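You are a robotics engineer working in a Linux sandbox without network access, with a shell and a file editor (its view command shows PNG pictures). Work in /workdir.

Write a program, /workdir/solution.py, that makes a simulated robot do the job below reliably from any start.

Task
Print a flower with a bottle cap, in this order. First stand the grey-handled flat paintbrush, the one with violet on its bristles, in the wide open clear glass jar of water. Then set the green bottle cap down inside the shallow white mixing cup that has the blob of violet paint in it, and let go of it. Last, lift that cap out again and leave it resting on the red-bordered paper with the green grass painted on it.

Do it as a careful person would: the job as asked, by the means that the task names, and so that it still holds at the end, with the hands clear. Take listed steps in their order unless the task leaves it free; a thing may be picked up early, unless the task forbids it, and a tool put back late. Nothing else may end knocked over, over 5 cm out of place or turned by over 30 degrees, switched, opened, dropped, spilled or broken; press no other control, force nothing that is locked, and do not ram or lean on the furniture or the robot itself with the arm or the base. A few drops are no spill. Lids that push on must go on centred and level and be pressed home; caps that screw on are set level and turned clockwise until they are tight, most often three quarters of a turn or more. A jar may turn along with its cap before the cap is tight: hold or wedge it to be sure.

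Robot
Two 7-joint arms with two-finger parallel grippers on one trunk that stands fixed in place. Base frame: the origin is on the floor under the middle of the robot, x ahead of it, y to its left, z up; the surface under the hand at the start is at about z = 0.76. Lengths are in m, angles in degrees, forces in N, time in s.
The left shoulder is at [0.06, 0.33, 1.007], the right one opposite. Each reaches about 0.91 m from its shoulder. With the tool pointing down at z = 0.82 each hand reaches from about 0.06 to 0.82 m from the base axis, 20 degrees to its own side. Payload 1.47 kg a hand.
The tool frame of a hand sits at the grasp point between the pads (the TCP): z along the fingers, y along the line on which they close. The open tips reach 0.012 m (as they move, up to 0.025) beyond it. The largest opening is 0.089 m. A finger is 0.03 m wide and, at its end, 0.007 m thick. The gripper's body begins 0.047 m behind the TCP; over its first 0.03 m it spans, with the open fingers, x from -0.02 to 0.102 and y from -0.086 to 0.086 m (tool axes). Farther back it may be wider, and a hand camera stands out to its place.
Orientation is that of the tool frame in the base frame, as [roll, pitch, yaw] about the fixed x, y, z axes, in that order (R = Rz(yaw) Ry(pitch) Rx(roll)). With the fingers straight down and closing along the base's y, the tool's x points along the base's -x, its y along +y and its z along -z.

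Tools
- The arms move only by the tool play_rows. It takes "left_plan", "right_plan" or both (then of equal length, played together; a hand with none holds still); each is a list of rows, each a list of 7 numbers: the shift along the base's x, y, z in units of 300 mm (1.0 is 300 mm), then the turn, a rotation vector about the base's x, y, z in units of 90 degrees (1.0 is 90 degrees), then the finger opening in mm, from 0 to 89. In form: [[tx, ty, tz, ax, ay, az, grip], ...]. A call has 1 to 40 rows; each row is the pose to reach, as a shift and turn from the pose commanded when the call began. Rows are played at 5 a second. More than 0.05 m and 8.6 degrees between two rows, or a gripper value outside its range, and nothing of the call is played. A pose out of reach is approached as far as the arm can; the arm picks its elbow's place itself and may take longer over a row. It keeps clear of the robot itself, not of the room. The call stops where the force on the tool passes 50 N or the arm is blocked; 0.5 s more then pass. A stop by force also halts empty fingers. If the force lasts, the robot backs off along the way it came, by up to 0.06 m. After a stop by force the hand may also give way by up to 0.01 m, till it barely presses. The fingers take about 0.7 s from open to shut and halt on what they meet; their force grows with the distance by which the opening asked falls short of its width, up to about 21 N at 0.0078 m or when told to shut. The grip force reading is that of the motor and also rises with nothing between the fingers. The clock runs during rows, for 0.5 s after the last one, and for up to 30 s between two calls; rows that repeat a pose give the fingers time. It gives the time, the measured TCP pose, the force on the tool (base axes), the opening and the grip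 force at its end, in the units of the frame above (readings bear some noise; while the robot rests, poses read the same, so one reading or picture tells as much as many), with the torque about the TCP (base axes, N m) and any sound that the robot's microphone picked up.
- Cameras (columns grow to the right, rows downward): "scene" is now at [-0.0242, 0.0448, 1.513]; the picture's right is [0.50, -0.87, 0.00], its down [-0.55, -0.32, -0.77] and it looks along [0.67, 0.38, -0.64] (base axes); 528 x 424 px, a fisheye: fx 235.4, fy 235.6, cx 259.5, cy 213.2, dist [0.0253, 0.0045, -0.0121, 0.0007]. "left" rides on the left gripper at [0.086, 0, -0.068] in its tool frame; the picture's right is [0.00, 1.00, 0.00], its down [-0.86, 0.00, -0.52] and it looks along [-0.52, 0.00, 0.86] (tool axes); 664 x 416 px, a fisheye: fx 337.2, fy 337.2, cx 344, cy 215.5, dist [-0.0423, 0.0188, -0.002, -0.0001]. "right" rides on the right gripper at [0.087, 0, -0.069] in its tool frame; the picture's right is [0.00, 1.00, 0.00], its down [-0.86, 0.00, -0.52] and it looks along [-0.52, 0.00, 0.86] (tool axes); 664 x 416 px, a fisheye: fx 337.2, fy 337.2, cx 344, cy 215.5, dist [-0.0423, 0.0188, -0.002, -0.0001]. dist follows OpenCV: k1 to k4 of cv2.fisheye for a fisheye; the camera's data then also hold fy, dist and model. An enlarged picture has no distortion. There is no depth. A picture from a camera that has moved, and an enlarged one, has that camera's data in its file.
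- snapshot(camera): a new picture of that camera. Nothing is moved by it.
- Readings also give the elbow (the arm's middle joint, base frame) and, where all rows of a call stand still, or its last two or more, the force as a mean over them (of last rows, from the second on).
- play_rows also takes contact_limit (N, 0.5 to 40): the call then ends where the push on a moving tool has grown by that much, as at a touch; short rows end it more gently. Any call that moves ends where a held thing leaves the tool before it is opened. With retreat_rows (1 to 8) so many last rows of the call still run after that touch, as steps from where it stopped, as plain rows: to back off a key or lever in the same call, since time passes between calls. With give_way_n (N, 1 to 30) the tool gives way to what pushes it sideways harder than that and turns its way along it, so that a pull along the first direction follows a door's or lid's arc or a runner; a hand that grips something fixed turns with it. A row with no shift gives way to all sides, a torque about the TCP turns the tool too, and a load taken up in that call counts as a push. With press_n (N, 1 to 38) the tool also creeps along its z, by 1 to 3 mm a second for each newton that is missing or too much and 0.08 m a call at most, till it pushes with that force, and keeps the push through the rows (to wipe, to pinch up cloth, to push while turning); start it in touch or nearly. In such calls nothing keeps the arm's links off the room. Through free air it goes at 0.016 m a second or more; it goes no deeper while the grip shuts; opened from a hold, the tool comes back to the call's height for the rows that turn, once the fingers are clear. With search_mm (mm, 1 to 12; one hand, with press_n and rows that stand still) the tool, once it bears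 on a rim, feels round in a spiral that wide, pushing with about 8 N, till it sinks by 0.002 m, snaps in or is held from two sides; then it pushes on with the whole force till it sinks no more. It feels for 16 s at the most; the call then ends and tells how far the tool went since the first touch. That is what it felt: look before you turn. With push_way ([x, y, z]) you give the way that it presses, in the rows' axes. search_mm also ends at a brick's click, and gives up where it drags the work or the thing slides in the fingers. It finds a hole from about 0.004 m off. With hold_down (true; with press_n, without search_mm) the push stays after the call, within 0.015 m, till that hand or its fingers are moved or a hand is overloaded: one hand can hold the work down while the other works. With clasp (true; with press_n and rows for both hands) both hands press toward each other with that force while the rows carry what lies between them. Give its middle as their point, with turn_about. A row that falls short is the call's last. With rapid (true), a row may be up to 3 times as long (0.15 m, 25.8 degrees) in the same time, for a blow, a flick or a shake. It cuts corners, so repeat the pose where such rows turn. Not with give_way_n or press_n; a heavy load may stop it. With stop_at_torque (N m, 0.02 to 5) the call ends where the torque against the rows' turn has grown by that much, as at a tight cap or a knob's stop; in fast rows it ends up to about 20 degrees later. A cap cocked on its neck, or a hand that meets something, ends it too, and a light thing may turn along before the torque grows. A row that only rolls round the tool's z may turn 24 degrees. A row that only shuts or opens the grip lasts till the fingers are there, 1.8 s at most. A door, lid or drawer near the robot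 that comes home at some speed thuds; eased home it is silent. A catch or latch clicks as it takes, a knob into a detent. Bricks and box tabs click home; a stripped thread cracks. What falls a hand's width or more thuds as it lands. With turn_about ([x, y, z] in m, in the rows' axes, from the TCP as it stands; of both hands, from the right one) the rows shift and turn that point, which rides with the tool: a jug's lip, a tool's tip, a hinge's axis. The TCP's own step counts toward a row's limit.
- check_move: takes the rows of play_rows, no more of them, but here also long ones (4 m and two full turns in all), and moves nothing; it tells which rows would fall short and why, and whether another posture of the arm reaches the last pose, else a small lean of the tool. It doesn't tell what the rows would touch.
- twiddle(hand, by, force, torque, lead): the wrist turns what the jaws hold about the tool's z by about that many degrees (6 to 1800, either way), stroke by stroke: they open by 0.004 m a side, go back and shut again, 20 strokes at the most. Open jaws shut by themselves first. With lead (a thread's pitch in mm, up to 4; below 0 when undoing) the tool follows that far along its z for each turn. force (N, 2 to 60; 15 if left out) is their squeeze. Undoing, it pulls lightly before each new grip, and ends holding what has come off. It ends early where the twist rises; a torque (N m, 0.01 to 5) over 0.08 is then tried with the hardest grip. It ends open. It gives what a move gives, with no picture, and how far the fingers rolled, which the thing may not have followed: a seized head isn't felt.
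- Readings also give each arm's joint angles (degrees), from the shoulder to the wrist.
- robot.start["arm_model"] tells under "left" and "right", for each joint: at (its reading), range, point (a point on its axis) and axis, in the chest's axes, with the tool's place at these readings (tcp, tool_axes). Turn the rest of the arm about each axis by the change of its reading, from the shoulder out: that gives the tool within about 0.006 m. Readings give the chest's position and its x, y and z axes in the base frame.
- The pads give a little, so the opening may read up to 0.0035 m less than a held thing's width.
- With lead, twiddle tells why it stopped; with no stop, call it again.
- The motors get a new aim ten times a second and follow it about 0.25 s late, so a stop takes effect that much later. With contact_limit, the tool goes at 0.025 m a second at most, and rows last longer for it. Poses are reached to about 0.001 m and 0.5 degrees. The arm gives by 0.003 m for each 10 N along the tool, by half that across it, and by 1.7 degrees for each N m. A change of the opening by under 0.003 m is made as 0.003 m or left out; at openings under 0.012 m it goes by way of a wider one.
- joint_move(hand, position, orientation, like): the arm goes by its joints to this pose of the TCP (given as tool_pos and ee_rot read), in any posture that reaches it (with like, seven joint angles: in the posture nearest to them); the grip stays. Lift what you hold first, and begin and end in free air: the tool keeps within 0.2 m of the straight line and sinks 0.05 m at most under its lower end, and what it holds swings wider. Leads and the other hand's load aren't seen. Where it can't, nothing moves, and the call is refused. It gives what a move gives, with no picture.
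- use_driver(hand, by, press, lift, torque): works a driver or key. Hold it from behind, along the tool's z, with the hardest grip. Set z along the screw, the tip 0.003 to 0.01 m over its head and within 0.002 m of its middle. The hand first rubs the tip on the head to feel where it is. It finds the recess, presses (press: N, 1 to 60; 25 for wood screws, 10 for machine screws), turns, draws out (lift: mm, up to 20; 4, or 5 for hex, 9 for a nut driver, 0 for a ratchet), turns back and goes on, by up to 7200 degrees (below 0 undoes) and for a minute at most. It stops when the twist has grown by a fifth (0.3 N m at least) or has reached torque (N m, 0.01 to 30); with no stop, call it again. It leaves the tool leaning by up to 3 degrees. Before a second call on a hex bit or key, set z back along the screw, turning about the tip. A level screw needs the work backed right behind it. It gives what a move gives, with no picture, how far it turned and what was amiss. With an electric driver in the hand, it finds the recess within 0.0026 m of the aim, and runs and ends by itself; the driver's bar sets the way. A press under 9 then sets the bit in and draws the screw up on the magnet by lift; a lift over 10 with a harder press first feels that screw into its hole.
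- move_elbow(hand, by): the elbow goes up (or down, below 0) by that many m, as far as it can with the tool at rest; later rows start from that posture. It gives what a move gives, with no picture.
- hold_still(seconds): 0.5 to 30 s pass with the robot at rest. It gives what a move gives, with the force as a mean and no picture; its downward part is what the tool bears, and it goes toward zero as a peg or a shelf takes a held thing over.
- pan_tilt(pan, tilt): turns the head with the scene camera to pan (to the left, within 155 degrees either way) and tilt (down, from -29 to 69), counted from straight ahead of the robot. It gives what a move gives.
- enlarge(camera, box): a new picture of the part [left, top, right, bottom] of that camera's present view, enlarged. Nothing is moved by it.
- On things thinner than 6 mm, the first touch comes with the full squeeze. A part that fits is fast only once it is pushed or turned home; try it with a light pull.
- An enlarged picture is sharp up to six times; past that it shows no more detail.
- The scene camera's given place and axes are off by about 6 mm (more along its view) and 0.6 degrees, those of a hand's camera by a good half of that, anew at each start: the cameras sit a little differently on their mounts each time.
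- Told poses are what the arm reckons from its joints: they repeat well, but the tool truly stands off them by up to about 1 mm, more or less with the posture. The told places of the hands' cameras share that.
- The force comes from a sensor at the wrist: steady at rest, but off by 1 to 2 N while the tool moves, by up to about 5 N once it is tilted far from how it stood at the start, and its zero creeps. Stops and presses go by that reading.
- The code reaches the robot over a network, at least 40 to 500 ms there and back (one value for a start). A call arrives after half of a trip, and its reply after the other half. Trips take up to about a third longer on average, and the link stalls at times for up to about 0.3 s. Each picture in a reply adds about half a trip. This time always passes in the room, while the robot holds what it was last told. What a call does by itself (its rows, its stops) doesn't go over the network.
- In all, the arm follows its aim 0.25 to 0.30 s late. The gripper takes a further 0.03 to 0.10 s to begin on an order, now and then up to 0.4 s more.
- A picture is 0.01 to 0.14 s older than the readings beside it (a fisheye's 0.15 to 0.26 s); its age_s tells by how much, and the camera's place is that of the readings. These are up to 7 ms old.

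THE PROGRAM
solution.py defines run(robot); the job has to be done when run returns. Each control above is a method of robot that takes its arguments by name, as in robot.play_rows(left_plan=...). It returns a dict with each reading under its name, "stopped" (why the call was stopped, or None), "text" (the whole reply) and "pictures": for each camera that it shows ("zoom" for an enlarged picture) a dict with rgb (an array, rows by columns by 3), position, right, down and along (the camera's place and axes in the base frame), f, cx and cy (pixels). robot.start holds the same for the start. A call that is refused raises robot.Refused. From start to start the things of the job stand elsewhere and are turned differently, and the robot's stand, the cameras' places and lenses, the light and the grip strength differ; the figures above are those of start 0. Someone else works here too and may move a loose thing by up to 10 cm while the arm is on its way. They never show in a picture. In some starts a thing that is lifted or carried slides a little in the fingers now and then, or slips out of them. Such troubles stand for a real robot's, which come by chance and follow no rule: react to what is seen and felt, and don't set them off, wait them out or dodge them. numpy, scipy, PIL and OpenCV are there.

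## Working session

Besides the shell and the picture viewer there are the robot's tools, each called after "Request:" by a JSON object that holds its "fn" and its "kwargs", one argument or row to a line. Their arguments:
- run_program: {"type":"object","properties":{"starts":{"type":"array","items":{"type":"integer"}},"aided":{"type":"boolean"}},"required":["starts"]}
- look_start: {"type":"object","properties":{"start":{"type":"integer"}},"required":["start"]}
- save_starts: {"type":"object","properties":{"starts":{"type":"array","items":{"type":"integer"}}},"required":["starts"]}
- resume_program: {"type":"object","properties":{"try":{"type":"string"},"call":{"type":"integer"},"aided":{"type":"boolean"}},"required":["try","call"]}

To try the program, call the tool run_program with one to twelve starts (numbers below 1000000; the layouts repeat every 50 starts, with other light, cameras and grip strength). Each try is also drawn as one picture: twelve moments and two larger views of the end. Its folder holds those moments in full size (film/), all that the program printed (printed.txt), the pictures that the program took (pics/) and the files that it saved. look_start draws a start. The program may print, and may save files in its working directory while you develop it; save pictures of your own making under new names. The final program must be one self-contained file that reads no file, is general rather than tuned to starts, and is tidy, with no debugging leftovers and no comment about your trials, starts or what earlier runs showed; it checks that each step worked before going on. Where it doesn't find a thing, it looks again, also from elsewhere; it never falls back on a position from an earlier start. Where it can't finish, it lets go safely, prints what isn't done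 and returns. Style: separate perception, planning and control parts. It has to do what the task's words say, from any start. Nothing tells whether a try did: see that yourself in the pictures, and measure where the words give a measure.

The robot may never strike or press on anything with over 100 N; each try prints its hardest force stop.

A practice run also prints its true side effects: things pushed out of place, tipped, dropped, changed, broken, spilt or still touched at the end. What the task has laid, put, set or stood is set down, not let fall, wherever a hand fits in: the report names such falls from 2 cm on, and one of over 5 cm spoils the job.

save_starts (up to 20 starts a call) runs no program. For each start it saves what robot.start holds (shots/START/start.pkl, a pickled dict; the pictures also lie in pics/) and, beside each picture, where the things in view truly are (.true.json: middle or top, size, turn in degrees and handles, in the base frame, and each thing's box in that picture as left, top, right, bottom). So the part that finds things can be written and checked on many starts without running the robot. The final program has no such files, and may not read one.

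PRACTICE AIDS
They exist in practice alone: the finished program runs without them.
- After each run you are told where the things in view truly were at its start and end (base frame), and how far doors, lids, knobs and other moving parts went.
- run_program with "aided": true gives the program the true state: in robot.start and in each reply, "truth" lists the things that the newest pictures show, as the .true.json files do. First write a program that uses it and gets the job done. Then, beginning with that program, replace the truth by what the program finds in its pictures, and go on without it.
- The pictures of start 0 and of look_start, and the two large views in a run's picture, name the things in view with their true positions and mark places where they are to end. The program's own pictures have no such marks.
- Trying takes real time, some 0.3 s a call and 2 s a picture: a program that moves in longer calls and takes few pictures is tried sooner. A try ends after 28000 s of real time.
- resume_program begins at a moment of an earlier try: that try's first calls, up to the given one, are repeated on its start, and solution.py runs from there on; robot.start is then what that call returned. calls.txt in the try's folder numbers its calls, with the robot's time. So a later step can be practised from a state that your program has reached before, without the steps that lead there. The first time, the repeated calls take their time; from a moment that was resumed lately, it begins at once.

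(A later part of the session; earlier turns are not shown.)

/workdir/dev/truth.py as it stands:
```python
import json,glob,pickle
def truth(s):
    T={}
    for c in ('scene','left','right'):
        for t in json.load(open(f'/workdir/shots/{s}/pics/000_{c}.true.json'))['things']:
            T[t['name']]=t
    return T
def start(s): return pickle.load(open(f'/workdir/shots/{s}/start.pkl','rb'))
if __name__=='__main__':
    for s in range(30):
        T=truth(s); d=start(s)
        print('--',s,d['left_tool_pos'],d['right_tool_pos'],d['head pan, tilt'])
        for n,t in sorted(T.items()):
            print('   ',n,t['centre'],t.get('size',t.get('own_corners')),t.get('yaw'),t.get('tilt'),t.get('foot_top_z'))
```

```bash
cd /workdir; cat dev/wrap.py; cat dev/faults.py; cat dev/buildf.py; cat dev/sf.py; cat dev/sm.py; ls runs
```

```text
# ======== development logging ========
import time as _time, traceback as _tb
_LOG=open('log.txt','w'); _N=[0]
def _say(*a): print(*a,file=_LOG,flush=True)
def _f(x):
    if isinstance(x,np.ndarray): return np.round(x,4).tolist() if x.size<8 else f'arr{x.shape}'
    if isinstance(x,tuple): return [_f(y) for y in x]
    return x
def _logged(name):
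    fn=globals()[name]
    def w(*a,**k):
        t=_time.process_time(); r=fn(*a,**k); _say('      >',name,_f(r),f'{_time.process_time()-t:.1f}s'); return r
    globals()[name]=w
for _n in 'find_jar find_cup find_cap find_paper sight_brush triangulate_brush find_bristles handle_in_jar paper_spot'.split(): _logged(_n)
class _Proxy:
    def __init__(s,r): s.r=r; s.start=r.start; s.Refused=r.Refused; s.T={}
    def __getattr__(s,n):
        def call(**k):
            _N[0]+=1
            try: rep=getattr(s.r,n)(**k)
            except s.Refused as e: _say(_N[0],n,'REFUSED',str(e)[:200]); raise
            if n in('snapshot','enlarge'): _say(_N[0],n,k['camera'])
            else:
                h=k.get('hand') or ('left' if 'left_plan' in k else 'right')
                _say(_N[0],round(rep['t'],1),n[:5],h[0],rep[h+'_tool_pos'],np.round(rep[h+'_ee_rot']).astype(int).tolist(),'q',np.round(rep[h+'_joint angles']).astype(int).tolist(),'F',rep[h+'_contact_force'],'o',rep[h+'_opening'],(rep['stopped'] or '')[:110],[l for l in rep['text'].split('\n') if 'sound' in l or 'heard' in l] or '')
            for t in rep.get('truth',[]):
                key=t['name']
                if key in('water jar','wide flat paintbrush','mixing cup','grass painting') or (key=='bottle cap' and t['centre'][0]<0.78):
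                    if s.T.get(key)!=t['centre']: _say('      *',key,t['centre'],t.get('yaw'),t.get('tilt'))
                    s.T[key]=t['centre']
            return rep
        return call
_Hand=Hand
class Hand(_Hand):
    def __init__(s,robot,side): super().__init__(robot,side); _say('shift',side,np.round(s.shift,5).tolist())
_run=run; _Setback=Setback
class Setback(Exception):
    def __init__(s,m): super().__init__(m); _say('   !!',m)
def run(robot):
    try: _run(_Proxy(robot))
    except Exception: _say(_tb.format_exc()); raise

# ======== fault injection (development only) ========
_F={'spec':None,'job':None,'done':False,'off':{}}
def _drop(hand):
    _say('   ## drop')
    hand.robot.play_rows(**{hand.side+'_plan':[[0.0]*6+[45.0]]*2})
    hand.readings=hand.robot.play_rows(**{hand.side+'_plan':[[0.0]*6+[0.0]]*4})
def _fake(name,key):
    fn=globals()[name]
    def w(picture,near,*a,**k):
        o=_F['off'].get(key)
        if o is None: return fn(picture,near,*a,**k)
        r=fn(picture,np.array(near)-o,*a,**k)
        if r is None: return r
        return Paper(r.middle+o,r.heading) if key=='paper' else r+o
    globals()[name]=w
for _a in ('jar','cap','cup','paper'): _fake('find_'+_a,_a)
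_tri=triangulate_brush
def triangulate_brush(*a):
    r=_tri(*a); o=_F['off'].pop('brush',None)
    return r if o is None or r is None else Brush(r.butt+o,r.way)
_fb=find_bristles
def find_bristles(*a): return None if _F['spec'] and _F['spec'][0]=='blind' else _fb(*a)
def _is(kind): return _F['spec'] and _F['spec'][0]==kind and not _F['done']
def _end(key):
    if _F['off'].pop(key,None) is not None: _say('   ## true',key); _F['done']=True
_Job=Job
class Job(_Job):
    def locate_jar(s):
        super().locate_jar()
        if _F['spec'] is None:
            k=min(_JARS,key=lambda k:apart(_JARS[k],s.places['jar'])); _F['spec']=sp=_FAULTS.get(k,('none',)); _say('   ## layout',k,sp)
            if sp[0] in('jar0','jar1','jar2','jar3'): _F['off']['jar']=np.array([*sp[1],0]); s.places['jar']=s.places['jar']+_F['off']['jar']
            if sp[0] in('cap','cup','paper','brush'): _F['off'][sp[0]]=np.array([*sp[1],0])
    def post_watcher(s):
        if _is('jar0'): _end('jar')
        super().post_watcher()
        if _is('jar1'): _end('jar')
    def check_brush_and_jar(s):
        super().check_brush_and_jar()
        if _is('jar2'): _end('jar')
    def lower_brush(s):
        if _is('jar3'): _end('jar')
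        super().lower_brush()
    def hover_over_jar(s):
        h=s.right
        if _is('slip'):
            _F['done']=True; f=_F['spec'][1]; h.rise(); jar=s.places['jar']
            place,tool,q=h.choose(insertion_options(jar,h.model.azimuth(jar),s.held_brush)); place=place-0.09*tool@s.held_brush.way
            p,t=h.pose(); h.move(p+f*(place-p),Rot.from_rotvec(f*Rot.from_matrix(tool@t.T).as_rotvec()).as_matrix()@t); _drop(h)
        if _is('lay'):
            _F['done']=True; x,y,hd,lean=_F['spec'][1:]
            h.travel(*h.choose([(np.array([x,y,TABLE+0.15]),frame(hd-180,lean),0)])); _drop(h)
        if _is('swing'):
            _F['done']=True; R=Rot.from_euler('y',_F['spec'][1],degrees=True).as_matrix(); b=s.held_brush
            s.held_brush=Brush(R@b.butt+_F['spec'][2]*b.way,R@b.way)
        super().hover_over_jar()
    def hover_over(s,name,find):
        if name=='cup' and _is('capslip'):
            _F['done']=True; h=s.left; h.rise(s.HOVER); p=h.pose()[0]; f,o=_F['spec'][1:]
            s.go_over(p+f*(s.places['cup']-p)+np.array([*o,0])); _drop(h)
        return super().hover_over(name,find)
    def hover_over_paper(s):
        if _is('capslip2'):
            _F['done']=True; h=s.left; h.rise(s.HOVER); h.move(h.pose()[0]+np.array([*_F['spec'][1],0])); _drop(h)
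        return super().hover_over_paper()
    def lower_cap(s,*a):
        if _is('cup'): _end('cup')
        if _is('paper') and 'paper' in a[-1]: _end('paper')
        super().lower_cap(*a)
    def take_cap(s):
        try: super().take_cap()
        finally:
            if _is('cap'): _end('cap')
import sys; from truth import truth
J={s:truth(s)['water jar']['centre'][:2] for s in range(30)}
F=eval(sys.argv[1]); J={k:J[k] for k in F}
open('/workdir/solution.py','w').write(open('core.py').read()+open('wrap.py').read()+f'\n_JARS={J}\n_FAULTS={F}\n'+open('faults.py').read())
import py_compile; py_compile.compile('/workdir/solution.py',doraise=True); print('starts',[k+100 for k in F])
import sys,glob,re
for d in sorted(sum([glob.glob(f'/workdir/runs/{a}*') for a in sys.argv[1:]],[])):
    L=open(d+'/log.txt').read().split('\n'); print(d.split('/')[-1],sum(l[:1].isdigit() for l in L),'calls'); n=''
    for l in L:
        if l[:1].isdigit(): n=l.split()[0]
        if '##' in l or '!!' in l or 'Error' in l or 'REFUSED' in l or 'handle_in_jar True' in l: print('   ',n,l.strip()[:110])
import sys,re,glob,ast,numpy as np
for d in sorted(sum([glob.glob(f'/workdir/runs/{a}*') for a in sys.argv[1:]],[])):
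    L=open(d+'/log.txt').read().split('\n'); out=[]
    def vals(n): return [np.array(ast.literal_eval(re.search(r'(\[.*\])',l).group(1))) for l in L if '> '+n+' [' in l]
    def spread(v): return int(round(1000*np.linalg.norm(np.ptp(np.array(v)[:,:2],axis=0)))) if len(v) else -1
    j=vals('find_jar'); b=vals('triangulate_brush'); cap=vals('find_cap'); cup=vals('find_cup')
    o=[re.search(r' o (\S+)',l).group(1) for l in L if re.search(r' r \[',l) and ' o 0.00' in l]
    st=[re.search(r' ([lr]) \[\S+ \S+ (\S+)\]',l).groups() for l in L if 'stopped' in l]
    dev=''
    for i,l in enumerate(L):
        if 'find_bristles [' in l:
            m=re.search(r' r (\[.*?\]) (\[.*?\])',L[i-2])
            if m:
                from scipy.spatial.transform import Rotation as Rot
                p=np.array(ast.literal_eval(m.group(1))); R=Rot.from_euler('xyz',ast.literal_eval(m.group(2)),degrees=True).as_matrix()
                dev+=str((R.T@(np.array(ast.literal_eval(re.search(r'(\[.*\])',l).group(1)))-p)*1000).round()[::2].astype(int))
    print(d.split('/')[-1],'n',sum(l[:1].isdigit() for l in L),'jar',spread(j[1:]),'brush z',[(round(x[0][2],3),round(x[1][2],3)) for x in b.copy()].__repr__().replace('np.float64',''),'cap',spread(cap[:3]),'cup',spread(cup),'o',o[:1],o[-1:],dev,' '.join(a+z for a,z in st),[l.strip() for l in L if '!!' in l or 'REFUSED' in l or 'sound' in l or 'Traceback' in l])
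002_start1
004_start0
005_start0
006_start22
007_start0
007_start22
008_start0
009_start0
010_start1
010_start14
010_start16
010_start2
010_start22
010_start23
010_start3
010_start4
010_start5
010_start6
010_start7
010_start9
011_start50
011_start72
012_start58
012_start60
012_start61
012_start62
012_start63
012_start65
012_start67
012_start68
012_start69
012_start70
012_start71
012_start74
013_start51
013_start52
013_start53
013_start54
013_start55
013_start56
013_start57
013_start59
013_start64
013_start66
013_start73
013_start79
014_start100
014_start101
014_start102
014_start104
014_start105
014_start106
014_start107
014_start108
```

Request:
{"fn": "run_program", "kwargs": {
  "starts": [100,101,102,107,108,110,112,113],
  "aided": true
}}

```text
start 100: the program ran to its end; ended at 184 s after 116 calls; force stops 0; side effects: none; picture: runs/015_start100/film.png
truly, at the start (base frame, m): wide flat paintbrush middle [0.563, -0.021, 0.794], turned 66.0 degrees; water jar middle [0.804, -0.168, 0.804], turned 31.0 degrees; bottle cap middle [0.449, 0.388, 0.766], turned -7.0 degrees; mixing cup middle [0.583, 0.013, 0.775], turned -90.0 degrees; grass painting middle [0.611, 0.099, 0.76], its own corners [[0.537, 0.203, 0.76], [0.54, -0.008, 0.76], [0.688, -0.005, 0.76], [0.687, 0.205, 0.76]], 100% lying open
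truly, at the end (base frame, m): wide flat paintbrush middle [0.822, -0.175, 0.845], turned 154.0 degrees; water jar middle [0.804, -0.168, 0.804], turned 31.0 degrees; bottle cap middle [0.638, 0.154, 0.767], turned -32.0 degrees; mixing cup middle [0.585, 0.019, 0.775], turned -88.0 degrees; grass painting middle [0.611, 0.1, 0.76], its own corners [[0.537, 0.203, 0.76], [0.541, -0.008, 0.76], [0.688, -0.004, 0.76], [0.687, 0.206, 0.76]], 100% lying open; sponge middle [0.58, -0.46, 0.776]; blank drawing sheet middle [0.595, 0.485, 0.76], its own corners [[0.514, 0.584, 0.76], [0.529, 0.375, 0.76], [0.676, 0.385, 0.76], [0.662, 0.595, 0.76]], 100% lying open; fine liner brush middle [0.62, -0.34, 0.77], turned 0.0 degrees; round paintbrush middle [0.622, -0.3, 0.771], turned 0.0 degrees; paint jar lid middle [0.64, 0.315, 0.765], turned -70.0 degrees; pen drawer middle [0.454, 0.48, 0.656], slid to 0.0 (shut 0.0, open 0.32)
truly, parts that move: pen drawer slides from 0 (shut) to 320 (open) mm: 0 at the start, 0 to 0 on the way, 0 at the end; spare paint drawer slides from 0 (shut) to 320 (open) mm: 0 at the start, 0 to 0 on the way, 0 at the end
Setback: the brush has slipped out of the fingers.
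Done: stand the brush in the water jar
Done: set the cap down in the mixing cup
Done: leave the cap on the grass paper

start 101: the program ran to its end; ended at 225 s after 138 calls; force stops 0; side effects: none; picture: runs/015_start101/film.png
truly, at the start (base frame, m): wide flat paintbrush middle [0.513, -0.021, 0.794], turned 66.0 degrees; water jar middle [0.757, -0.345, 0.804], turned -149.0 degrees; bottle cap middle [0.391, 0.46, 0.766], turned -170.0 degrees; mixing cup middle [0.533, 0.013, 0.775], turned -90.0 degrees; grass painting middle [0.561, 0.099, 0.76], its own corners [[0.487, 0.203, 0.76], [0.49, -0.008, 0.76], [0.638, -0.005, 0.76], [0.637, 0.205, 0.76]], 100% lying open; paint jar lid middle [0.59, 0.315, 0.765], turned -70.0 degrees; violet paint jar middle [0.555, 0.083, 0.779], turned -98.0 degrees; paint jar lid middle [0.665, 0.285, 0.794], turned -80.0 degrees; white paint jar middle [0.665, 0.285, 0.779], turned -80.0 degrees; spare mixing cup middle [0.56, -0.205, 0.775], turned -50.0 degrees; blank drawing sheet middle [0.545, 0.485, 0.76], its own corners [[0.464, 0.584, 0.76], [0.479, 0.375, 0.76], [0.626, 0.385, 0.76], [0.612, 0.595, 0.76]], 100% lying open
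truly, at the end (base frame, m): water jar middle [0.757, -0.345, 0.804], turned -149.0 degrees; bottle cap middle [0.589, 0.154, 0.767], turned 148.0 degrees; mixing cup middle [0.531, 0.01, 0.775], turned -90.0 degrees; grass painting middle [0.561, 0.1, 0.76], its own corners [[0.487, 0.203, 0.76], [0.491, -0.008, 0.76], [0.638, -0.004, 0.76], [0.637, 0.206, 0.76]], 100% lying open; sponge middle [0.53, -0.46, 0.776]; blank drawing sheet middle [0.545, 0.485, 0.76], its own corners [[0.464, 0.584, 0.76], [0.479, 0.375, 0.76], [0.626, 0.385, 0.76], [0.612, 0.595, 0.76]], 100% lying open; fine liner brush middle [0.57, -0.34, 0.77], turned -1.0 degrees; round paintbrush middle [0.568, -0.319, 0.77], turned -12.0 degrees; paint jar lid middle [0.59, 0.315, 0.765], turned -70.0 degrees; spare mixing cup middle [0.549, -0.204, 0.775], turned -47.0 degrees; brush rest middle [0.625, -0.32, 0.77], turned -90.0 degrees; paint jar lid middle [0.665, 0.285, 0.794], turned -80.0 degrees
truly, parts that move: desk fan vanes turns from 0 (shut) to 180 (open) degrees: 0 at the start, 0 to 0 on the way, 0 at the end; desk fan speed dial turns from 0 (shut) to 120 (open) degrees: 0 at the start, 0 to 0 on the way, 0 at the end
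Setback: the brush has slipped out of the fingers.
Done: stand the brush in the water jar
Done: set the cap down in the mixing cup
Done: leave the cap on the grass paper

start 102: the program ran to its end; ended at 209 s after 135 calls; force stops 0; side effects: brush flat was dropped, not set down; picture: runs/015_start102/film.png
truly, at the start (base frame, m): wide flat paintbrush middle [0.563, -0.071, 0.794], turned 65.0 degrees; water jar middle [0.758, -0.116, 0.804], turned -14.0 degrees; bottle cap middle [0.564, 0.176, 0.766], turned -163.0 degrees; mixing cup middle [0.581, -0.037, 0.776], turned -90.0 degrees; grass painting middle [0.611, 0.049, 0.76], its own corners [[0.537, 0.153, 0.76], [0.54, -0.058, 0.76], [0.688, -0.055, 0.76], [0.687, 0.155, 0.76]], 100% lying open; paint jar lid middle [0.64, 0.265, 0.765], turned -70.0 degrees; violet paint jar middle [0.605, 0.033, 0.779], turned -98.0 degrees; paint jar lid middle [0.715, 0.235, 0.794], turned -80.0 degrees; blank drawing sheet middle [0.595, 0.435, 0.76], its own corners [[0.514, 0.534, 0.76], [0.529, 0.325, 0.76], [0.676, 0.335, 0.76], [0.662, 0.545, 0.76]], 100% lying open; white paint jar middle [0.715, 0.235, 0.779], turned -80.0 degrees; spare mixing cup middle [0.61, -0.255, 0.775], turned -50.0 degrees
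truly, at the end (base frame, m): wide flat paintbrush middle [0.752, -0.19, 0.764], turned 122.0 degrees; water jar middle [0.758, -0.116, 0.804], turned -14.0 degrees; bottle cap middle [0.564, 0.176, 0.766], turned -163.0 degrees; mixing cup middle [0.581, -0.037, 0.775], turned -91.0 degrees; grass painting middle [0.611, 0.049, 0.76], its own corners [[0.537, 0.153, 0.76], [0.54, -0.058, 0.76], [0.688, -0.055, 0.76], [0.687, 0.155, 0.76]], 100% lying open; sponge middle [0.58, -0.51, 0.776]; blank drawing sheet middle [0.595, 0.435, 0.76], its own corners [[0.514, 0.534, 0.76], [0.529, 0.325, 0.76], [0.676, 0.335, 0.76], [0.662, 0.545, 0.76]], 100% lying open; fine liner brush middle [0.62, -0.39, 0.77], turned 0.0 degrees; round paintbrush middle [0.622, -0.35, 0.771], turned 0.0 degrees; spare mixing cup middle [0.61, -0.255, 0.775], turned -50.0 degrees; spare paint drawer middle [0.453, -0.33, 0.656], slid to 0.0 (shut 0.0, open 0.32); brush rest middle [0.675, -0.37, 0.77], turned -90.0 degrees
truly, parts that move: spare paint drawer slides from 0 (shut) to 320 (open) mm: 0 at the start, 0 to 0 on the way, 0 at the end
Setback: the brush has slipped out of the fingers.
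Setback: the right hand fell short of its aim.
Setback: the right hand fell short of its aim.
Setback: the right hand fell short of its aim.
Setback: the right hand fell short of its aim.
Setback: the right hand fell short of its aim.
Not done: stand the brush in the water jar
Not done: set the cap down in the mixing cup
Not done: leave the cap on the grass paper

start 107: the program ran to its end; ended at 175 s after 101 calls; force stops 0; side effects: none; picture: runs/015_start107/film.png
truly, at the start (base frame, m): wide flat paintbrush middle [0.563, -0.021, 0.794], turned 66.0 degrees; water jar middle [0.814, -0.345, 0.804], turned -95.0 degrees; bottle cap middle [0.479, 0.101, 0.766], turned 120.0 degrees; mixing cup middle [0.583, 0.013, 0.775], turned -90.0 degrees; grass painting middle [0.611, 0.099, 0.76], its own corners [[0.537, 0.203, 0.76], [0.54, -0.008, 0.76], [0.688, -0.005, 0.76], [0.687, 0.205, 0.76]], 100% lying open; violet paint jar middle [0.605, 0.083, 0.779], turned -98.0 degrees; paint jar lid middle [0.64, 0.315, 0.765], turned -70.0 degrees; paint jar lid middle [0.715, 0.285, 0.794], turned -80.0 degrees; white paint jar middle [0.715, 0.285, 0.779], turned -80.0 degrees
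truly, at the end (base frame, m): wide flat paintbrush middle [0.827, -0.359, 0.845], turned 131.0 degrees; water jar middle [0.814, -0.345, 0.804], turned -95.0 degrees; bottle cap middle [0.64, 0.157, 0.767], turned 133.0 degrees; mixing cup middle [0.583, 0.013, 0.775], turned -89.0 degrees; grass painting middle [0.611, 0.1, 0.76], its own corners [[0.537, 0.203, 0.76], [0.541, -0.008, 0.76], [0.688, -0.004, 0.76], [0.687, 0.205, 0.76]], 100% lying open; sponge middle [0.58, -0.46, 0.776]; blank drawing sheet middle [0.595, 0.485, 0.76], its own corners [[0.514, 0.584, 0.76], [0.529, 0.375, 0.76], [0.676, 0.385, 0.76], [0.662, 0.595, 0.76]], 100% lying open; fine liner brush middle [0.62, -0.34, 0.77], turned 0.0 degrees; round paintbrush middle [0.622, -0.3, 0.771], turned 0.0 degrees; paint jar lid middle [0.64, 0.315, 0.765], turned -70.0 degrees
truly, parts that move: spare paint drawer slides from 0 (shut) to 320 (open) mm: 0 at the start, 0 to 0 on the way, 0 at the end
Setback: the jar is not round the brush.
Done: stand the brush in the water jar
Done: set the cap down in the mixing cup
Done: leave the cap on the grass paper

start 108: the program ran to its end; ended at 173 s after 113 calls; force stops 0; side effects: none; picture: runs/015_start108/film.png
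truly, at the start (base frame, m): wide flat paintbrush middle [0.563, -0.021, 0.794], turned 66.0 degrees; water jar middle [0.804, -0.154, 0.804], turned -151.0 degrees; bottle cap middle [0.429, 0.117, 0.766], turned 29.0 degrees; mixing cup middle [0.583, 0.013, 0.775], turned -90.0 degrees; grass painting middle [0.611, 0.1, 0.76], its own corners [[0.537, 0.203, 0.76], [0.54, -0.008, 0.76], [0.688, -0.004, 0.76], [0.687, 0.205, 0.76]], 100% lying open; violet paint jar middle [0.605, 0.083, 0.779], turned -98.0 degrees; paint jar lid middle [0.64, 0.315, 0.765], turned -70.0 degrees; paint jar lid middle [0.715, 0.285, 0.794], turned -80.0 degrees; spare mixing cup middle [0.61, -0.205, 0.775], turned -50.0 degrees; white paint jar middle [0.715, 0.285, 0.779], turned -80.0 degrees
truly, at the end (base frame, m): wide flat paintbrush middle [0.816, -0.139, 0.845], turned -132.0 degrees; water jar middle [0.804, -0.154, 0.804], turned -151.0 degrees; bottle cap middle [0.639, 0.156, 0.767], turned 42.0 degrees; mixing cup middle [0.583, 0.012, 0.775], turned -90.0 degrees; grass painting middle [0.611, 0.1, 0.76], its own corners [[0.538, 0.203, 0.76], [0.541, -0.008, 0.76], [0.688, -0.004, 0.76], [0.687, 0.205, 0.76]], 100% lying open; sponge middle [0.58, -0.46, 0.776]; blank drawing sheet middle [0.595, 0.485, 0.76], its own corners [[0.514, 0.585, 0.76], [0.529, 0.375, 0.76], [0.676, 0.385, 0.76], [0.661, 0.595, 0.76]], 100% lying open; fine liner brush middle [0.621, -0.34, 0.77], turned 0.0 degrees; round paintbrush middle [0.622, -0.3, 0.771], turned 0.0 degrees; paint jar lid middle [0.64, 0.315, 0.765], turned -70.0 degrees
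truly, parts that move: pen drawer slides from 0 (shut) to 320 (open) mm: 0 at the start, 0 to 0 on the way, 0 at the end; spare paint drawer slides from 0 (shut) to 320 (open) mm: 0 at the start, 0 to 0 on the way, 0 at the end
Setback: the brush has slipped out of the fingers.
Done: stand the brush in the water jar
Done: set the cap down in the mixing cup
Done: leave the cap on the grass paper

start 110: the program ran to its end; ended at 219 s after 130 calls; force stops 0; side effects: none; picture: runs/015_start110/film.png
truly, at the start (base frame, m): wide flat paintbrush middle [0.563, -0.071, 0.794], turned 66.0 degrees; water jar middle [0.807, -0.375, 0.804], turned -123.0 degrees; bottle cap middle [0.436, 0.156, 0.766], turned -102.0 degrees; mixing cup middle [0.583, -0.037, 0.775], turned -90.0 degrees; grass painting middle [0.611, 0.049, 0.76], its own corners [[0.537, 0.153, 0.76], [0.54, -0.058, 0.76], [0.688, -0.055, 0.76], [0.687, 0.155, 0.76]], 100% lying open; spare mixing cup middle [0.61, -0.255, 0.775], turned -50.0 degrees; round paintbrush middle [0.622, -0.35, 0.771], turned 0.0 degrees; violet paint jar middle [0.605, 0.033, 0.779], turned -98.0 degrees; fine liner brush middle [0.62, -0.39, 0.77], turned 0.0 degrees; spare paint drawer middle [0.453, -0.33, 0.656], slid to 0.0 (shut 0.0, open 0.32); brush rest middle [0.675, -0.37, 0.77], turned -90.0 degrees; sponge middle [0.58, -0.51, 0.776]
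truly, at the end (base frame, m): wide flat paintbrush middle [0.823, -0.386, 0.846], turned 149.0 degrees; water jar middle [0.807, -0.375, 0.804], turned -123.0 degrees; bottle cap middle [0.639, 0.108, 0.767], turned -97.0 degrees; mixing cup middle [0.583, -0.038, 0.775], turned -90.0 degrees; grass painting middle [0.611, 0.049, 0.76], its own corners [[0.537, 0.153, 0.76], [0.54, -0.058, 0.76], [0.688, -0.055, 0.76], [0.687, 0.155, 0.76]], 100% lying open; sponge middle [0.58, -0.51, 0.776]; blank drawing sheet middle [0.595, 0.435, 0.76], its own corners [[0.514, 0.534, 0.76], [0.529, 0.325, 0.76], [0.676, 0.335, 0.76], [0.662, 0.545, 0.76]], 100% lying open; fine liner brush middle [0.62, -0.39, 0.77], turned 0.0 degrees; round paintbrush middle [0.622, -0.35, 0.771], turned 0.0 degrees; spare mixing cup middle [0.61, -0.255, 0.775], turned -50.0 degrees; pen drawer middle [0.454, 0.43, 0.656], slid to 0.0 (shut 0.0, open 0.32); spare paint drawer middle [0.453, -0.33, 0.656], slid to 0.0 (shut 0.0, open 0.32); brush rest middle [0.675, -0.37, 0.77], turned -90.0 degrees; paint jar lid middle [0.64, 0.265, 0.765], turned -70.0 degrees
truly, parts that move: spare paint drawer slides from 0 (shut) to 320 (open) mm: 0 at the start, 0 to 0 on the way, 0 at the end; pen drawer slides from 0 (shut) to 320 (open) mm: 0 at the start, 0 to 0 on the way, 0 at the end
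Setback: the brush has slipped out of the fingers.
Setback: the jar is not where it was.
Done: stand the brush in the water jar
Done: set the cap down in the mixing cup
Done: leave the cap on the grass paper

start 112: the program ran to its end; ended at 130 s after 86 calls; force stops 0; side effects: none; picture: runs/015_start112/film.png
truly, at the start (base frame, m): wide flat paintbrush middle [0.613, -0.121, 0.794], turned 66.0 degrees; water jar middle [0.779, -0.312, 0.804], turned 61.0 degrees; bottle cap middle [0.462, 0.213, 0.766], turned 44.0 degrees; mixing cup middle [0.633, -0.087, 0.775], turned -90.0 degrees; grass painting middle [0.661, -0.001, 0.76], its own corners [[0.587, 0.103, 0.76], [0.59, -0.108, 0.76], [0.738, -0.105, 0.76], [0.737, 0.105, 0.76]], 100% lying open; paint jar lid middle [0.69, 0.215, 0.765], turned -70.0 degrees; violet paint jar middle [0.655, -0.017, 0.779], turned -98.0 degrees; paint jar lid middle [0.765, 0.185, 0.794], turned -80.0 degrees; blank drawing sheet middle [0.645, 0.385, 0.76], its own corners [[0.564, 0.484, 0.76], [0.579, 0.275, 0.76], [0.726, 0.285, 0.76], [0.712, 0.495, 0.76]], 100% lying open; white paint jar middle [0.765, 0.185, 0.779], turned -80.0 degrees
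truly, at the end (base frame, m): wide flat paintbrush middle [0.761, -0.305, 0.845], turned -27.0 degrees; water jar middle [0.779, -0.312, 0.804], turned 61.0 degrees; bottle cap middle [0.688, 0.056, 0.767], turned 36.0 degrees; mixing cup middle [0.63, -0.09, 0.775], turned -91.0 degrees; grass painting middle [0.661, 0.0, 0.76], its own corners [[0.588, 0.103, 0.76], [0.59, -0.108, 0.76], [0.738, -0.105, 0.76], [0.738, 0.105, 0.76]], 100% lying open; sponge middle [0.63, -0.56, 0.776]; blank drawing sheet middle [0.645, 0.385, 0.76], its own corners [[0.564, 0.484, 0.76], [0.579, 0.275, 0.76], [0.726, 0.285, 0.76], [0.712, 0.495, 0.76]], 100% lying open; fine liner brush middle [0.67, -0.44, 0.77], turned 0.0 degrees; round paintbrush middle [0.672, -0.4, 0.771], turned 0.0 degrees; spare mixing cup middle [0.66, -0.305, 0.775], turned -50.0 degrees; spare paint drawer middle [0.503, -0.38, 0.656], slid to 0.0 (shut 0.0, open 0.32); pen drawer middle [0.504, 0.38, 0.656], slid to 0.0 (shut 0.0, open 0.32)
truly, parts that move: pen drawer slides from 0 (shut) to 320 (open) mm: 0 at the start, 0 to 0 on the way, 0 at the end; spare paint drawer slides from 0 (shut) to 320 (open) mm: 0 at the start, 0 to 0 on the way, 0 at the end
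Done: stand the brush in the water jar
Done: set the cap down in the mixing cup
Done: leave the cap on the grass paper

start 113: the program ran to its end; ended at 159 s after 97 calls; force stops 0; side effects: none; picture: runs/015_start113/film.png
truly, at the start (base frame, m): wide flat paintbrush middle [0.613, -0.071, 0.794], turned 66.0 degrees; water jar middle [0.859, -0.198, 0.804], turned -60.0 degrees; bottle cap middle [0.513, 0.089, 0.766], turned -167.0 degrees; mixing cup middle [0.633, -0.037, 0.775], turned -90.0 degrees; grass painting middle [0.661, 0.049, 0.76], its own corners [[0.587, 0.153, 0.76], [0.59, -0.058, 0.76], [0.738, -0.055, 0.76], [0.737, 0.155, 0.76]], 100% lying open; spare mixing cup middle [0.66, -0.255, 0.775], turned -50.0 degrees
truly, at the end (base frame, m): wide flat paintbrush middle [0.878, -0.202, 0.845], turned 180.0 degrees; water jar middle [0.859, -0.198, 0.804], turned -60.0 degrees; bottle cap middle [0.691, 0.105, 0.767], turned -159.0 degrees; mixing cup middle [0.632, -0.039, 0.775], turned -91.0 degrees; grass painting middle [0.661, 0.05, 0.76], its own corners [[0.589, 0.154, 0.76], [0.59, -0.057, 0.76], [0.737, -0.055, 0.76], [0.738, 0.155, 0.76]], 100% lying open; sponge middle [0.63, -0.51, 0.776]; blank drawing sheet middle [0.645, 0.435, 0.76], its own corners [[0.564, 0.534, 0.76], [0.579, 0.325, 0.76], [0.726, 0.335, 0.76], [0.712, 0.545, 0.76]], 100% lying open; fine liner brush middle [0.67, -0.39, 0.77], turned 0.0 degrees; pen drawer middle [0.504, 0.43, 0.656], slid to 0.0 (shut 0.0, open 0.32); round paintbrush middle [0.672, -0.35, 0.771], turned 0.0 degrees
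truly, parts that move: pen drawer slides from 0 (shut) to 320 (open) mm: 0 at the start, 0 to 0 on the way, 0 at the end; spare paint drawer slides from 0 (shut) to 320 (open) mm: 0 at the start, 0 to 0 on the way, 0 at the end
Setback: the brush is not where it was.
Done: stand the brush in the water jar
Done: set the cap down in the mixing cup
Done: leave the cap on the grass paper
```

```bash
cd /workdir/dev; python3 sf.py 015; cut -c1-260 ../runs/015_start102/log.txt | sed -n 25,130p
```

```text
015_start100 116 calls
    5 ## layout 0 ('slip', 0.0)
    21 ## drop
    24 !! the brush has slipped out of the fingers
    65 > handle_in_jar True 0.4s
015_start101 138 calls
    9 ## layout 1 ('slip', 0.4)
    25 ## drop
    28 !! the brush has slipped out of the fingers
    74 > handle_in_jar True 0.4s
015_start102 135 calls
    5 ## layout 2 ('slip', 0.75)
    21 ## drop
    24 !! the brush has slipped out of the fingers
    43 43 joint_move REFUSED it found no way there; nothing moved
    45 !! the right hand fell short of its aim
    65 65 joint_move REFUSED it found no way there; nothing moved
    67 !! the right hand fell short of its aim
    87 87 joint_move REFUSED it found no way there; nothing moved
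    89 !! the right hand fell short of its aim
    109 109 joint_move REFUSED it found no way there; nothing moved
    111 !! the right hand fell short of its aim
    131 131 joint_move REFUSED it found no way there; nothing moved
    133 !! the right hand fell short of its aim
015_start107 101 calls
    9 ## layout 7 ('jar3', (-0.06, 0.03))
    29 ## true jar
    31 !! the jar is not round the brush
    54 > handle_in_jar True 0.4s
015_start108 113 calls
    5 ## layout 8 ('lay', 0.55, -0.1, 200, 5)
    22 ## drop
    25 !! the brush has slipped out of the fingers
    66 > handle_in_jar True 0.3s
015_start110 130 calls
    10 ## layout 10 ('lay', 0.68, -0.2, 150, 5)
    27 ## drop
    30 !! the brush has slipped out of the fingers
    49 49 joint_move REFUSED it found no way there; nothing moved
    57 !! the jar is not where it was
    83 > handle_in_jar True 0.4s
015_start112 86 calls
    10 ## layout 12 ('swing', 15, 0.01)
    39 > handle_in_jar True 0.3s
015_start113 97 calls
    5 ## layout 13 ('brush', (0.03, -0.02))
    14 !! the brush is not where it was
    36 36 joint_move REFUSED it found no way there; nothing moved
    50 > handle_in_jar True 0.4s
      > triangulate_brush [[0.5241, -0.1557, 0.7973], [0.4289, 0.903, -0.0238]] 0.7s
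12 16.7 joint r [0.5354, -0.1321, 0.9806] [-180, -44, 65] q [-13, -6, 26, 132, 62, 42, -96] F [0.4, 0.1, 0.2] o 0.0887  
13 18.4 play_ r [0.5352, -0.1317, 0.901] [-180, -44, 64] q [-11, 3, 27, 134, 71, 32, -109] F [0.2, 0.0, 0.0] o 0.0299  
14 snapshot right
      > sight_brush [[0.5234, -0.1557, 0.7932], [0.5976, 0.0011, 0.7932]] 0.3s
15 25.1 play_ r [0.5359, -0.1315, 0.8035] [-180, -44, 64] q [-10, 20, 27, 132, 87, 24, -131] F [0.2, 0.1, 0.0] o 0.0299  
16 26.8 play_ r [0.5358, -0.1316, 0.8035] [-180, -44, 64] q [-10, 20, 27, 132, 87, 24, -131] F [0.2, 0.1, 0.1] o 0.0068  
      * wide flat paintbrush [0.564, -0.071, 0.794] 66.0 2
      * mixing cup [0.582, -0.037, 0.775] -90.0 0
17 28.8 play_ r [0.5353, -0.1315, 0.8521] [-180, -44, 64] q [-10, 11, 27, 134, 79, 27, -120] F [0.3, -0.1, -0.1] o 0.0068  
      * wide flat paintbrush [0.564, -0.071, 0.843] 66.0 2
      * mixing cup [0.581, -0.037, 0.775] -91.0 0
18 32.7 joint l [0.5793, 0.1308, 1.1202] [136, 9, 61] q [17, -12, 1, 123, 29, 30, 63] F [-0.2, 0.4, 0.4] o 0.0887  
      * wide flat paintbrush [0.564, -0.071, 0.844] 65.0 2
19 enlarge left
      > find_jar [0.7561, -0.1131, 0.8475] 0.0s
20 35.5 play_ r [0.5358, -0.1323, 0.9806] [-180, -44, 64] q [-11, -6, 24, 132, 61, 41, -95] F [0.0, 0.1, -0.5] o 0.0068  
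      * wide flat paintbrush [0.564, -0.072, 0.972] 65.0 2
21 39.1 play_ r [0.7034, -0.119, 1.062] [163, 24, 137] q [4, 21, 23, 85, -28, 52, -104] F [0.1, -0.1, -0.1] o 0.0068  
      * wide flat paintbrush [0.701, -0.095, 0.998] 106.0 72
   ## drop
22 40.6 play_ r [0.7028, -0.1184, 1.0619] [163, 24, 137] q [3, 21, 23, 85, -28, 52, -105] F [0.2, -0.2, 0.0] o 0.0449  ['heard: thud']
      * wide flat paintbrush [0.752, -0.19, 0.764] 122.0 48
23 42.6 play_ r [0.7028, -0.1184, 1.0619] [163, 24, 137] q [3, 21, 23, 85, -28, 52, -105] F [0.3, -0.1, -0.1] o 0.0  
24 44.1 joint r [0.7582, -0.1159, 1.0879] [-180, 44, 167] q [23, 26, -2, 79, -34, 43, -126] F [0.3, -0.1, -0.4] o 0.0  
   !! the brush has slipped out of the fingers
25 46.3 joint l [0.3599, 0.4202, 1.0802] [180, 0, 60] q [-15, -32, -1, 128, 0, 84, 44] F [-0.1, 0.1, 0.2] o 0.0887  
26 48.3 play_ r [0.7582, -0.1159, 1.0885] [180, 44, 167] q [23, 26, -2, 79, -35, 43, -126] F [0.0, -0.2, -0.3] o 0.0887  
27 50.6 joint r [0.6424, -0.2043, 1.0971] [160, -29, 85] q [5, 4, 0, 102, 30, 52, -89] F [0.1, 0.3, 0.0] o 0.0887  
28 enlarge right
      > find_jar [0.7599, -0.1156, 0.8475] 0.4s
29 52.7 joint r [0.6752, -0.1935, 1.0274] [158, -29, 86] q [5, 11, 2, 104, 35, 41, -95] F [0.1, -0.1, -0.2] o 0.0887  
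30 enlarge right
      > find_jar [0.7605, -0.1157, 0.8475] 0.1s
31 55.0 joint r [0.6727, -0.1766, 1.0323] [150, 0, 133] q [5, 12, 6, 100, 21, 44, -135] F [-0.1, 0.2, -0.2] o 0.0887  
32 enlarge right
      > find_jar [0.759, -0.1158, 0.8475] 0.1s
      > handle_in_jar False 0.2s
33 57.4 joint r [0.6981, -0.2638, 0.9882] [154, -48, 102] q [-18, 26, 11, 94, 56, 62, -127] F [0.4, -0.1, -0.1] o 0.0887  
34 enlarge right
      > find_jar [0.7597, -0.1158, 0.8475] 0.1s
      > handle_in_jar False 0.3s
35 60.6 joint r [0.6789, -0.1041, 1.0443] [163, 11, 123] q [19, 22, 4, 82, -10, 58, -98] F [0.6, -0.1, -0.3] o 0.0887  
36 enlarge right
      > find_jar [0.7597, -0.1158, 0.8475] 0.1s
      > handle_in_jar False 0.5s
37 63.7 joint r [0.4633, -0.1786, 1.096] [160, -29, 96] q [24, -28, -12, 133, 24, 53, -89] F [0.2, -0.1, -0.5] o 0.0887  
38 enlarge right
      > sight_brush [[0.7921, -0.2708, 0.78], [0.7023, -0.1236, 0.78]] 0.2s
39 66.2 joint r [0.7007, -0.2138, 0.9968] [172, -32, 44] q [4, 15, 4, 105, 20, 31, -49] F [0.3, -0.2, -0.1] o 0.0887  
40 enlarge right
41 68.6 play_ r [0.5978, -0.276, 0.9966] [172, -32, 45] q [-1, -4, 3, 128, 30, 30, -62] F [0.4, -0.3, -0.6] o 0.0887  
42 enlarge right
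      > sight_brush [[0.7987, -0.2664, 0.78], [0.713, -0.126, 0.78]] 0.2s
      > sight_brush [[0.7939, -0.2693, 0.78], [0.7082, -0.1294, 0.78]] 0.2s
      > triangulate_brush [[0.8022, -0.27, 0.764], [-0.5208, 0.8537, -0.0045]] 0.4s
43 joint_move REFUSED it found no way there; nothing moved
44 72.9 play_ r [0.7667, -0.2445, 0.9819] [-178, -8, -50] q [10, 57, -5, 30, -2, 87, 57] F [0.1, 0.1, -0.1] o 0.0296  
45 74.6 play_ r [0.7761, -0.2431, 0.9215] [-179, -6, -55] q [10, 68, -5, 19, 0, 89, 63] F [-0.2, -0.2, 0.0] o 0.0296  
   !! the right hand fell short of its aim
46 75.7 play_ r [0.7744, -0.2427, 0.9318] [-179, -6, -55] q [10, 63, -6, 26, 0, 87, 63] F [-0.3, -0.3, 0.1] o 0.0296  
47 77.5 play_ r [0.7741, -0.243, 0.9312] [-179, -6, -55] q [10, 64, -6, 26, 0, 87, 63] F [0.1, -0.3, -0.3] o 0.0887  
48 78.7 play_ r [0.772, -0.2435, 0.939] [-179, -6, -55] q [10, 62, -6, 26, 0, 87, 62] F [-0.1, -0.2, -0.2] o 0.0887  
49 81.1 joint r [0.6137, -0.1093, 1.0965] [-160, -29, -51] q [30, 4, -1, 102, -29, 52, 89] F [0.0, -0.2, -0.2] o 0.0887  
50 enlarge right
      > find_jar [0.758, -0.1175, 0.8475] 0.4s
51 83.2 joint r [0.6447, -0.0999, 1.0281] [-158, -30, -52] q [29, 11, -2, 105, -35, 41, 96] F [-0.1, 0.0, -0.8] o 0.0887  
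52 enlarge right
      > find_jar [0.7593, -0.1176, 0.8475] 0.1s
53 85.6 joint r [0.6127, -0.086, 0.9998] [-144, -33, -70] q [36, 8, -5, 115, -61, 38, 134] F [0.0, -0.2, -0.3] o 0.0887  
54 enlarge right
      > find_jar [0.7592, -0.1163, 0.8475] 0.1s
      > handle_in_jar False 0.2s
55 88.8 joint r [0.6664, -0.1695, 1.0324] [-150, 0, -69] q [16, 9, -2, 107, 6, 35, 79] F [0.2, -0.2, -0.2] o 0.0887  
56 enlarge right
      > find_jar [0.7578, -0.1163, 0.8475] 0.1s
      > handle_in_jar False 0.4s
57 92.6 joint r [0.6277, -0.1121, 1.0161] [144, -16, 74] q [16, 4, 6, 119, -32, 22, -20] F [0.3, -0.1, -0.4] o 0.0887  
58 enlarge right
      > find_jar [0.7599, -0.117, 0.8475] 0.1s
      > handle_in_jar False 0.5s
59 95.4 joint r [0.5848, -0.2279, 1.0868] [-180, -40, 11] q [11, -15, 0, 130, 0, 25, 0] F [0.3, 0.0, -0.6] o 0.0887  
60 enlarge right
      > sight_brush [[0.7947, -0.2694, 0.78], [0.708, -0.1279, 0.78]] 0.2s
61 98.4 joint r [0.6929, -0.191, 0.9958] [-180, -34, 10] q [12, 13, 1, 110, -3, 23, 4] F [0.2, 0.1, -0.3] o 0.0887  
62 enlarge right
63 101.5 play_ r [0.591, -0.2524, 0.9948] [-180, -34, 10] q [8, -7, 0, 134, 4, 19, -6] F [0.0, -0.2, -0.4] o 0.0887  
64 enlarge right
      > sight_brush [[0.7979, -0.2666, 0.78], [0.7122, -0.1262, 0.78]] 0.4s
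      > sight_brush [[0.7938, -0.2699, 0.78], [0.7083, -0.13, 0.78]] 0.4s
      > triangulate_brush [[0.8015, -0.2707, 0.765], [-0.5212, 0.8535, -0.0002]] 0.7s
65 joint_move REFUSED it found no way there; nothing moved
66 105.7 play_ r [0.7646, -0.2432, 0.981] [-179, -8, -52] q [10, 62, -4, 22, -2, 92, 60] F [0.1, -0.4, -0.6] o 0.0299  
67 107.2 play_ r [0.775, -0.2432, 0.9188] [-179, -6, -56] q [10, 64, -5, 26, -1, 86, 64] F [-0.1, -0.1, -0.3] o 0.0299  
   !! the right hand fell short of its aim
68 108.3 play_ r [0.7726, -0.2438, 0.9346] [-179, -6, -56] q [10, 65, -5, 22, -1, 89, 64] F [0.0, -0.1, -0.2] o 0.0299  
69 110.1 play_ r [0.7725, -0.2438, 0.9346] [-179, -6, -56] q [10, 65, -5, 22, -1, 89, 64] F [0.0, -0.2, -0.3] o 0.0887  
70 111.2 play_ r [0.771, -0.2434, 0.9407] [-179, -6, -56] q [10, 64, -5, 23, -1, 89, 64] F [-0.1, 0.0, -0.3] o 0.0887  
71 113.3 joint r [0.6359, -0.0952, 1.1061] [-159, -19, -80] q [35, 17, -6, 80, -24, 70, 112] F [-0.1, 0.1, -0.4] o 0.0887  
72 enlarge right
      > find_jar [0.7575, -0.1166, 0.8475] 0.4s
73 115.8 joint r [0.6438, -0.0999, 1.0279] [-158, -30, -52] q [32, 11, -6, 105, -34, 40, 95] F [0.0, 0.0, -0.5] o 0.0887  
74 enlarge right
      > find_jar [0.7588, -0.1167, 0.8475] 0.1s
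75 118.1 joint r [0.6119, -0.0843, 1.0004] [-144, -33, -70] q [40, 8, -8, 115, -60, 38, 134] F [0.0, 0.0, -0.3] o 0.0887  
76 enlarge right
```

```bash
cd /workdir/dev; cut -c1-220 ../runs/015_start110/log.txt | awk '/^42 /,/^72 /'; ls ../runs/015_start110/pics | head -50; cat mont.py; cat reach.py
```

```text
42 enlarge right
      > find_jar [0.8076, -0.3753, 0.8475] 0.1s
      > handle_in_jar False 0.5s
43 74.7 joint r [0.4336, -0.1678, 1.089] [167, -37, 64] q [28, -40, -9, 146, 14, 38, -48] F [0.9, 1.4, 1.4] o 0.0883  
44 enlarge right
      > sight_brush [[0.7342, -0.2862, 0.78], [0.6092, -0.1816, 0.78]] 0.2s
45 77.0 joint r [0.6141, -0.2349, 0.9962] [172, -32, 42] q [12, -1, -4, 126, 23, 26, -50] F [-0.8, 0.3, 0.2] o 0.0883  
46 enlarge right
47 79.4 play_ r [0.5363, -0.3266, 0.9968] [172, -32, 42] q [7, -17, -10, 140, 26, 30, -63] F [0.1, 0.8, 0.7] o 0.0883  
48 enlarge right
      > sight_brush [[0.7442, -0.2884, 0.78], [0.6162, -0.1826, 0.78]] 0.2s
      > sight_brush [[0.7402, -0.293, 0.78], [0.6135, -0.1873, 0.78]] 0.2s
      > triangulate_brush [[0.7489, -0.292, 0.7629], [-0.7706, 0.6372, 0.012]] 0.4s
49 joint_move REFUSED it found no way there; nothing moved
50 83.8 play_ r [0.7108, -0.2787, 0.9799] [178, -14, 132] q [2, 56, -8, 29, 18, 102, -132] F [0.2, 0.6, -0.2] o 0.0304  
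51 85.6 play_ r [0.7278, -0.275, 0.8852] [-180, -12, 140] q [3, 66, -7, 26, 14, 97, -140] F [0.3, 0.4, 0.0] o 0.0304  
52 snapshot right
      > sight_brush None 0.0s
53 92.2 play_ r [0.7285, -0.2749, 0.7878] [-180, -12, 141] q [3, 65, -3, 45, 11, 80, -142] F [-0.2, 0.5, 1.1] o 0.0304 stopped in row 27 (right hand): the force on the tool changed by as much as was asked; the commanded 
54 94.0 play_ r [0.7285, -0.2749, 0.7878] [-180, -12, 141] q [3, 65, -3, 45, 11, 80, -142] F [0.0, 0.6, 0.7] o 0.0051  
      * wide flat paintbrush [0.678, -0.234, 0.764] 141.0 91
55 96.0 play_ r [0.7285, -0.2752, 0.8375] [-180, -12, 141] q [3, 63, -3, 40, 10, 87, -141] F [0.1, 0.6, -0.3] o 0.0051  
      * wide flat paintbrush [0.678, -0.234, 0.814] 141.0 91
56 99.2 joint l [0.6563, -0.0373, 1.1696] [136, 9, 51] q [26, 16, 3, 83, 20, 40, 73] F [-0.2, 0.0, -0.7] o 0.0887  
57 enlarge left
      > find_jar None 0.0s
   !! the jar is not where it was
58 101.5 joint l [0.3594, 0.4223, 1.0795] [180, 0, 60] q [-15, -32, -2, 128, -1, 84, 44] F [-0.3, -0.2, -0.8] o 0.0887  
59 103.4 play_ l [0.3605, 0.4175, 1.0801] [-180, 0, 60] q [-15, -32, -1, 127, -1, 85, 44] F [0.1, 0.2, -0.5] o 0.0887  
60 105.1 play_ r [0.7273, -0.2749, 0.8909] [-180, -12, 141] q [2, 69, -2, 21, 10, 100, -139] F [0.1, 0.4, 0.4] o 0.0051  
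      * wide flat paintbrush [0.677, -0.234, 0.867] 141.0 91
61 108.0 joint r [0.6933, -0.4251, 1.1057] [159, -19, 94] q [-20, 21, 5, 74, 23, 71, -111] F [0.4, 1.0, 0.5] o 0.0051  
      * wide flat paintbrush [0.702, -0.358, 1.092] 89.0 70
62 enlarge right
      > find_jar None 0.3s
63 110.5 joint r [0.6353, -0.4846, 1.0962] [160, -28, 58] q [-22, 4, 0, 102, 29, 52, -89] F [0.1, 0.5, 0.9] o 0.0051  
      * wide flat paintbrush [0.682, -0.434, 1.093] 54.0 73
64 enlarge right
      * wide flat paintbrush [0.682, -0.433, 1.093] 54.0 73
      > find_jar [0.8083, -0.3729, 0.8475] 0.4s
65 112.9 joint r [0.6873, -0.4636, 1.1087] [166, -38, 34] q [-18, 7, 2, 100, 29, 40, -62] F [-0.4, 0.2, 0.9] o 0.0051  
      * wide flat paintbrush [0.749, -0.433, 1.117] 30.0 80
66 enlarge right
      * wide flat paintbrush [0.749, -0.433, 1.116] 30.0 80
      > find_jar [0.8068, -0.3737, 0.8475] 0.1s
67 115.3 joint r [0.3593, -0.4199, 1.0805] [180, 0, 30] q [-8, -33, -6, 128, -4, 84, -43] F [-0.4, 0.3, 0.2] o 0.0051  
      * wide flat paintbrush [0.41, -0.391, 1.043] 30.0 90
68 118.1 joint l [0.6904, -0.1601, 1.0697] [136, 9, 51] q [36, 38, 1, 65, 14, 34, 82] F [0.1, -0.1, -0.3] o 0.0887  
      * wide flat paintbrush [0.411, -0.391, 1.043] 30.0 90
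69 enlarge left
      > find_jar [0.811, -0.3758, 0.8475] 0.0s
70 121.8 joint r [0.7956, -0.3652, 1.0887] [180, 76, 146] q [20, 24, -20, 92, -96, 31, -64] F [-1.3, -2.0, 2.4] o 0.0051  
      * wide flat paintbrush [0.814, -0.378, 1.021] 146.0 90
71 enlarge left
      > find_jar [0.8041, -0.3729, 0.8475] 0.0s
      > find_bristles [0.8085, -0.3738, 0.9356] 0.1s
72 123.4 play_ r [0.7968, -0.3695, 1.09] [180, 76, 146] q [20, 24, -20, 92, -96, 30, -65] F [-1.1, -1.4, 2.7] o 0.0051  
000_left.json
000_left.png
000_right.json
000_right.png
000_scene.json
000_scene.png
003_zoom.json
003_zoom.png
006_zoom.json
006_zoom.png
008_zoom.json
008_zoom.png
012_zoom.json
012_zoom.png
014_zoom.json
014_zoom.png
017_zoom.json
017_zoom.png
019_zoom.json
019_zoom.png
023_right.json
023_right.png
030_zoom.json
030_zoom.png
043_zoom.json
043_zoom.png
045_zoom.json
045_zoom.png
048_zoom.json
048_zoom.png
050_zoom.json
050_zoom.png
053_zoom.json
053_zoom.png
055_zoom.json
055_zoom.png
058_zoom.json
058_zoom.png
060_zoom.json
060_zoom.png
065_right.json
065_right.png
072_zoom.json
072_zoom.png
078_zoom.json
078_zoom.png
080_zoom.json
080_zoom.png
083_zoom.json
083_zoom.png
import cv2,sys,numpy as np
def mont(files,out,cols=2,w=664,label=True):
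    ims=[]
    for f in files:
        im=cv2.imread(f) if isinstance(f,str) else f
        im=cv2.resize(im,(w,int(im.shape[0]*w/im.shape[1])),interpolation=cv2.INTER_AREA if im.shape[1]>w else cv2.INTER_CUBIC)
        if label and isinstance(f,str): cv2.putText(im,f[-32:],(4,14),0,0.45,(0,0,255),1)
        ims.append(im)
    rows=[]
    for i in range(0,len(ims),cols):
        r=ims[i:i+cols]; H=max(x.shape[0] for x in r)
        r=[np.pad(x,((0,H-x.shape[0]),(0,0),(0,0))) for x in r]
        r+= [np.zeros_like(r[0])]*(cols-len(r))
        rows.append(np.hstack(r))
    cv2.imwrite(out,np.vstack(rows))
if __name__=='__main__':
    mont(sys.argv[4:],sys.argv[1],int(sys.argv[2]),int(sys.argv[3]))
import numpy as np, sys
from truth import *
import core
from core import *
d=start(0); M=ArmModel(d,'right'); now=np.array([20,10,0,100,0,60,0.]); jar=np.array([0.9,-0.45,JAR_TOP])
for (x,y) in [(0.45,-0.05),(0.6,-0.05),(0.6,-0.25),(0.72,-0.15),(0.8,-0.3),(0.85,-0.1),(0.55,0.1),(0.68,0.1)]:
    row='';row2=''
    for h in range(0,360,15):
        way=level(float(h)); b=Brush(np.array([x,y,TABLE+0.004])-way*0.09,way)
        c=M.easiest(brush_grasp_options(b,jar,np.zeros((0,3))),now)
        row+='  --' if c is None else ' %s%2d'%('f' if (c[1].T@way)[0]<0 else ' ',round(np.degrees(np.arccos(-c[1][2,2]))))
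    print((x,y)); print(row)
for jar in [(0.71,-0.04),(0.8,-0.2),(0.94,-0.23),(0.79,-0.445),(0.94,-0.4),(1.0,-0.25)]:
    jar=at_height(jar,JAR_TOP); out=[]
    for s,f in ((45,1),(25,1),(12,1),(10,-1)):
        w=np.array([f*np.cos(np.radians(s)),0,np.sin(np.radians(s))]); held=Brush(np.array([0,0,0.008])-0.032*w,w)
        c=M.easiest(insertion_options(jar,M.azimuth(jar),held),now)
        out.append(None if c is None else (round(np.degrees(np.arccos(-c[1][2,2]))),c[2].round().astype(int).tolist()))
    print(jar[:2],out)
```

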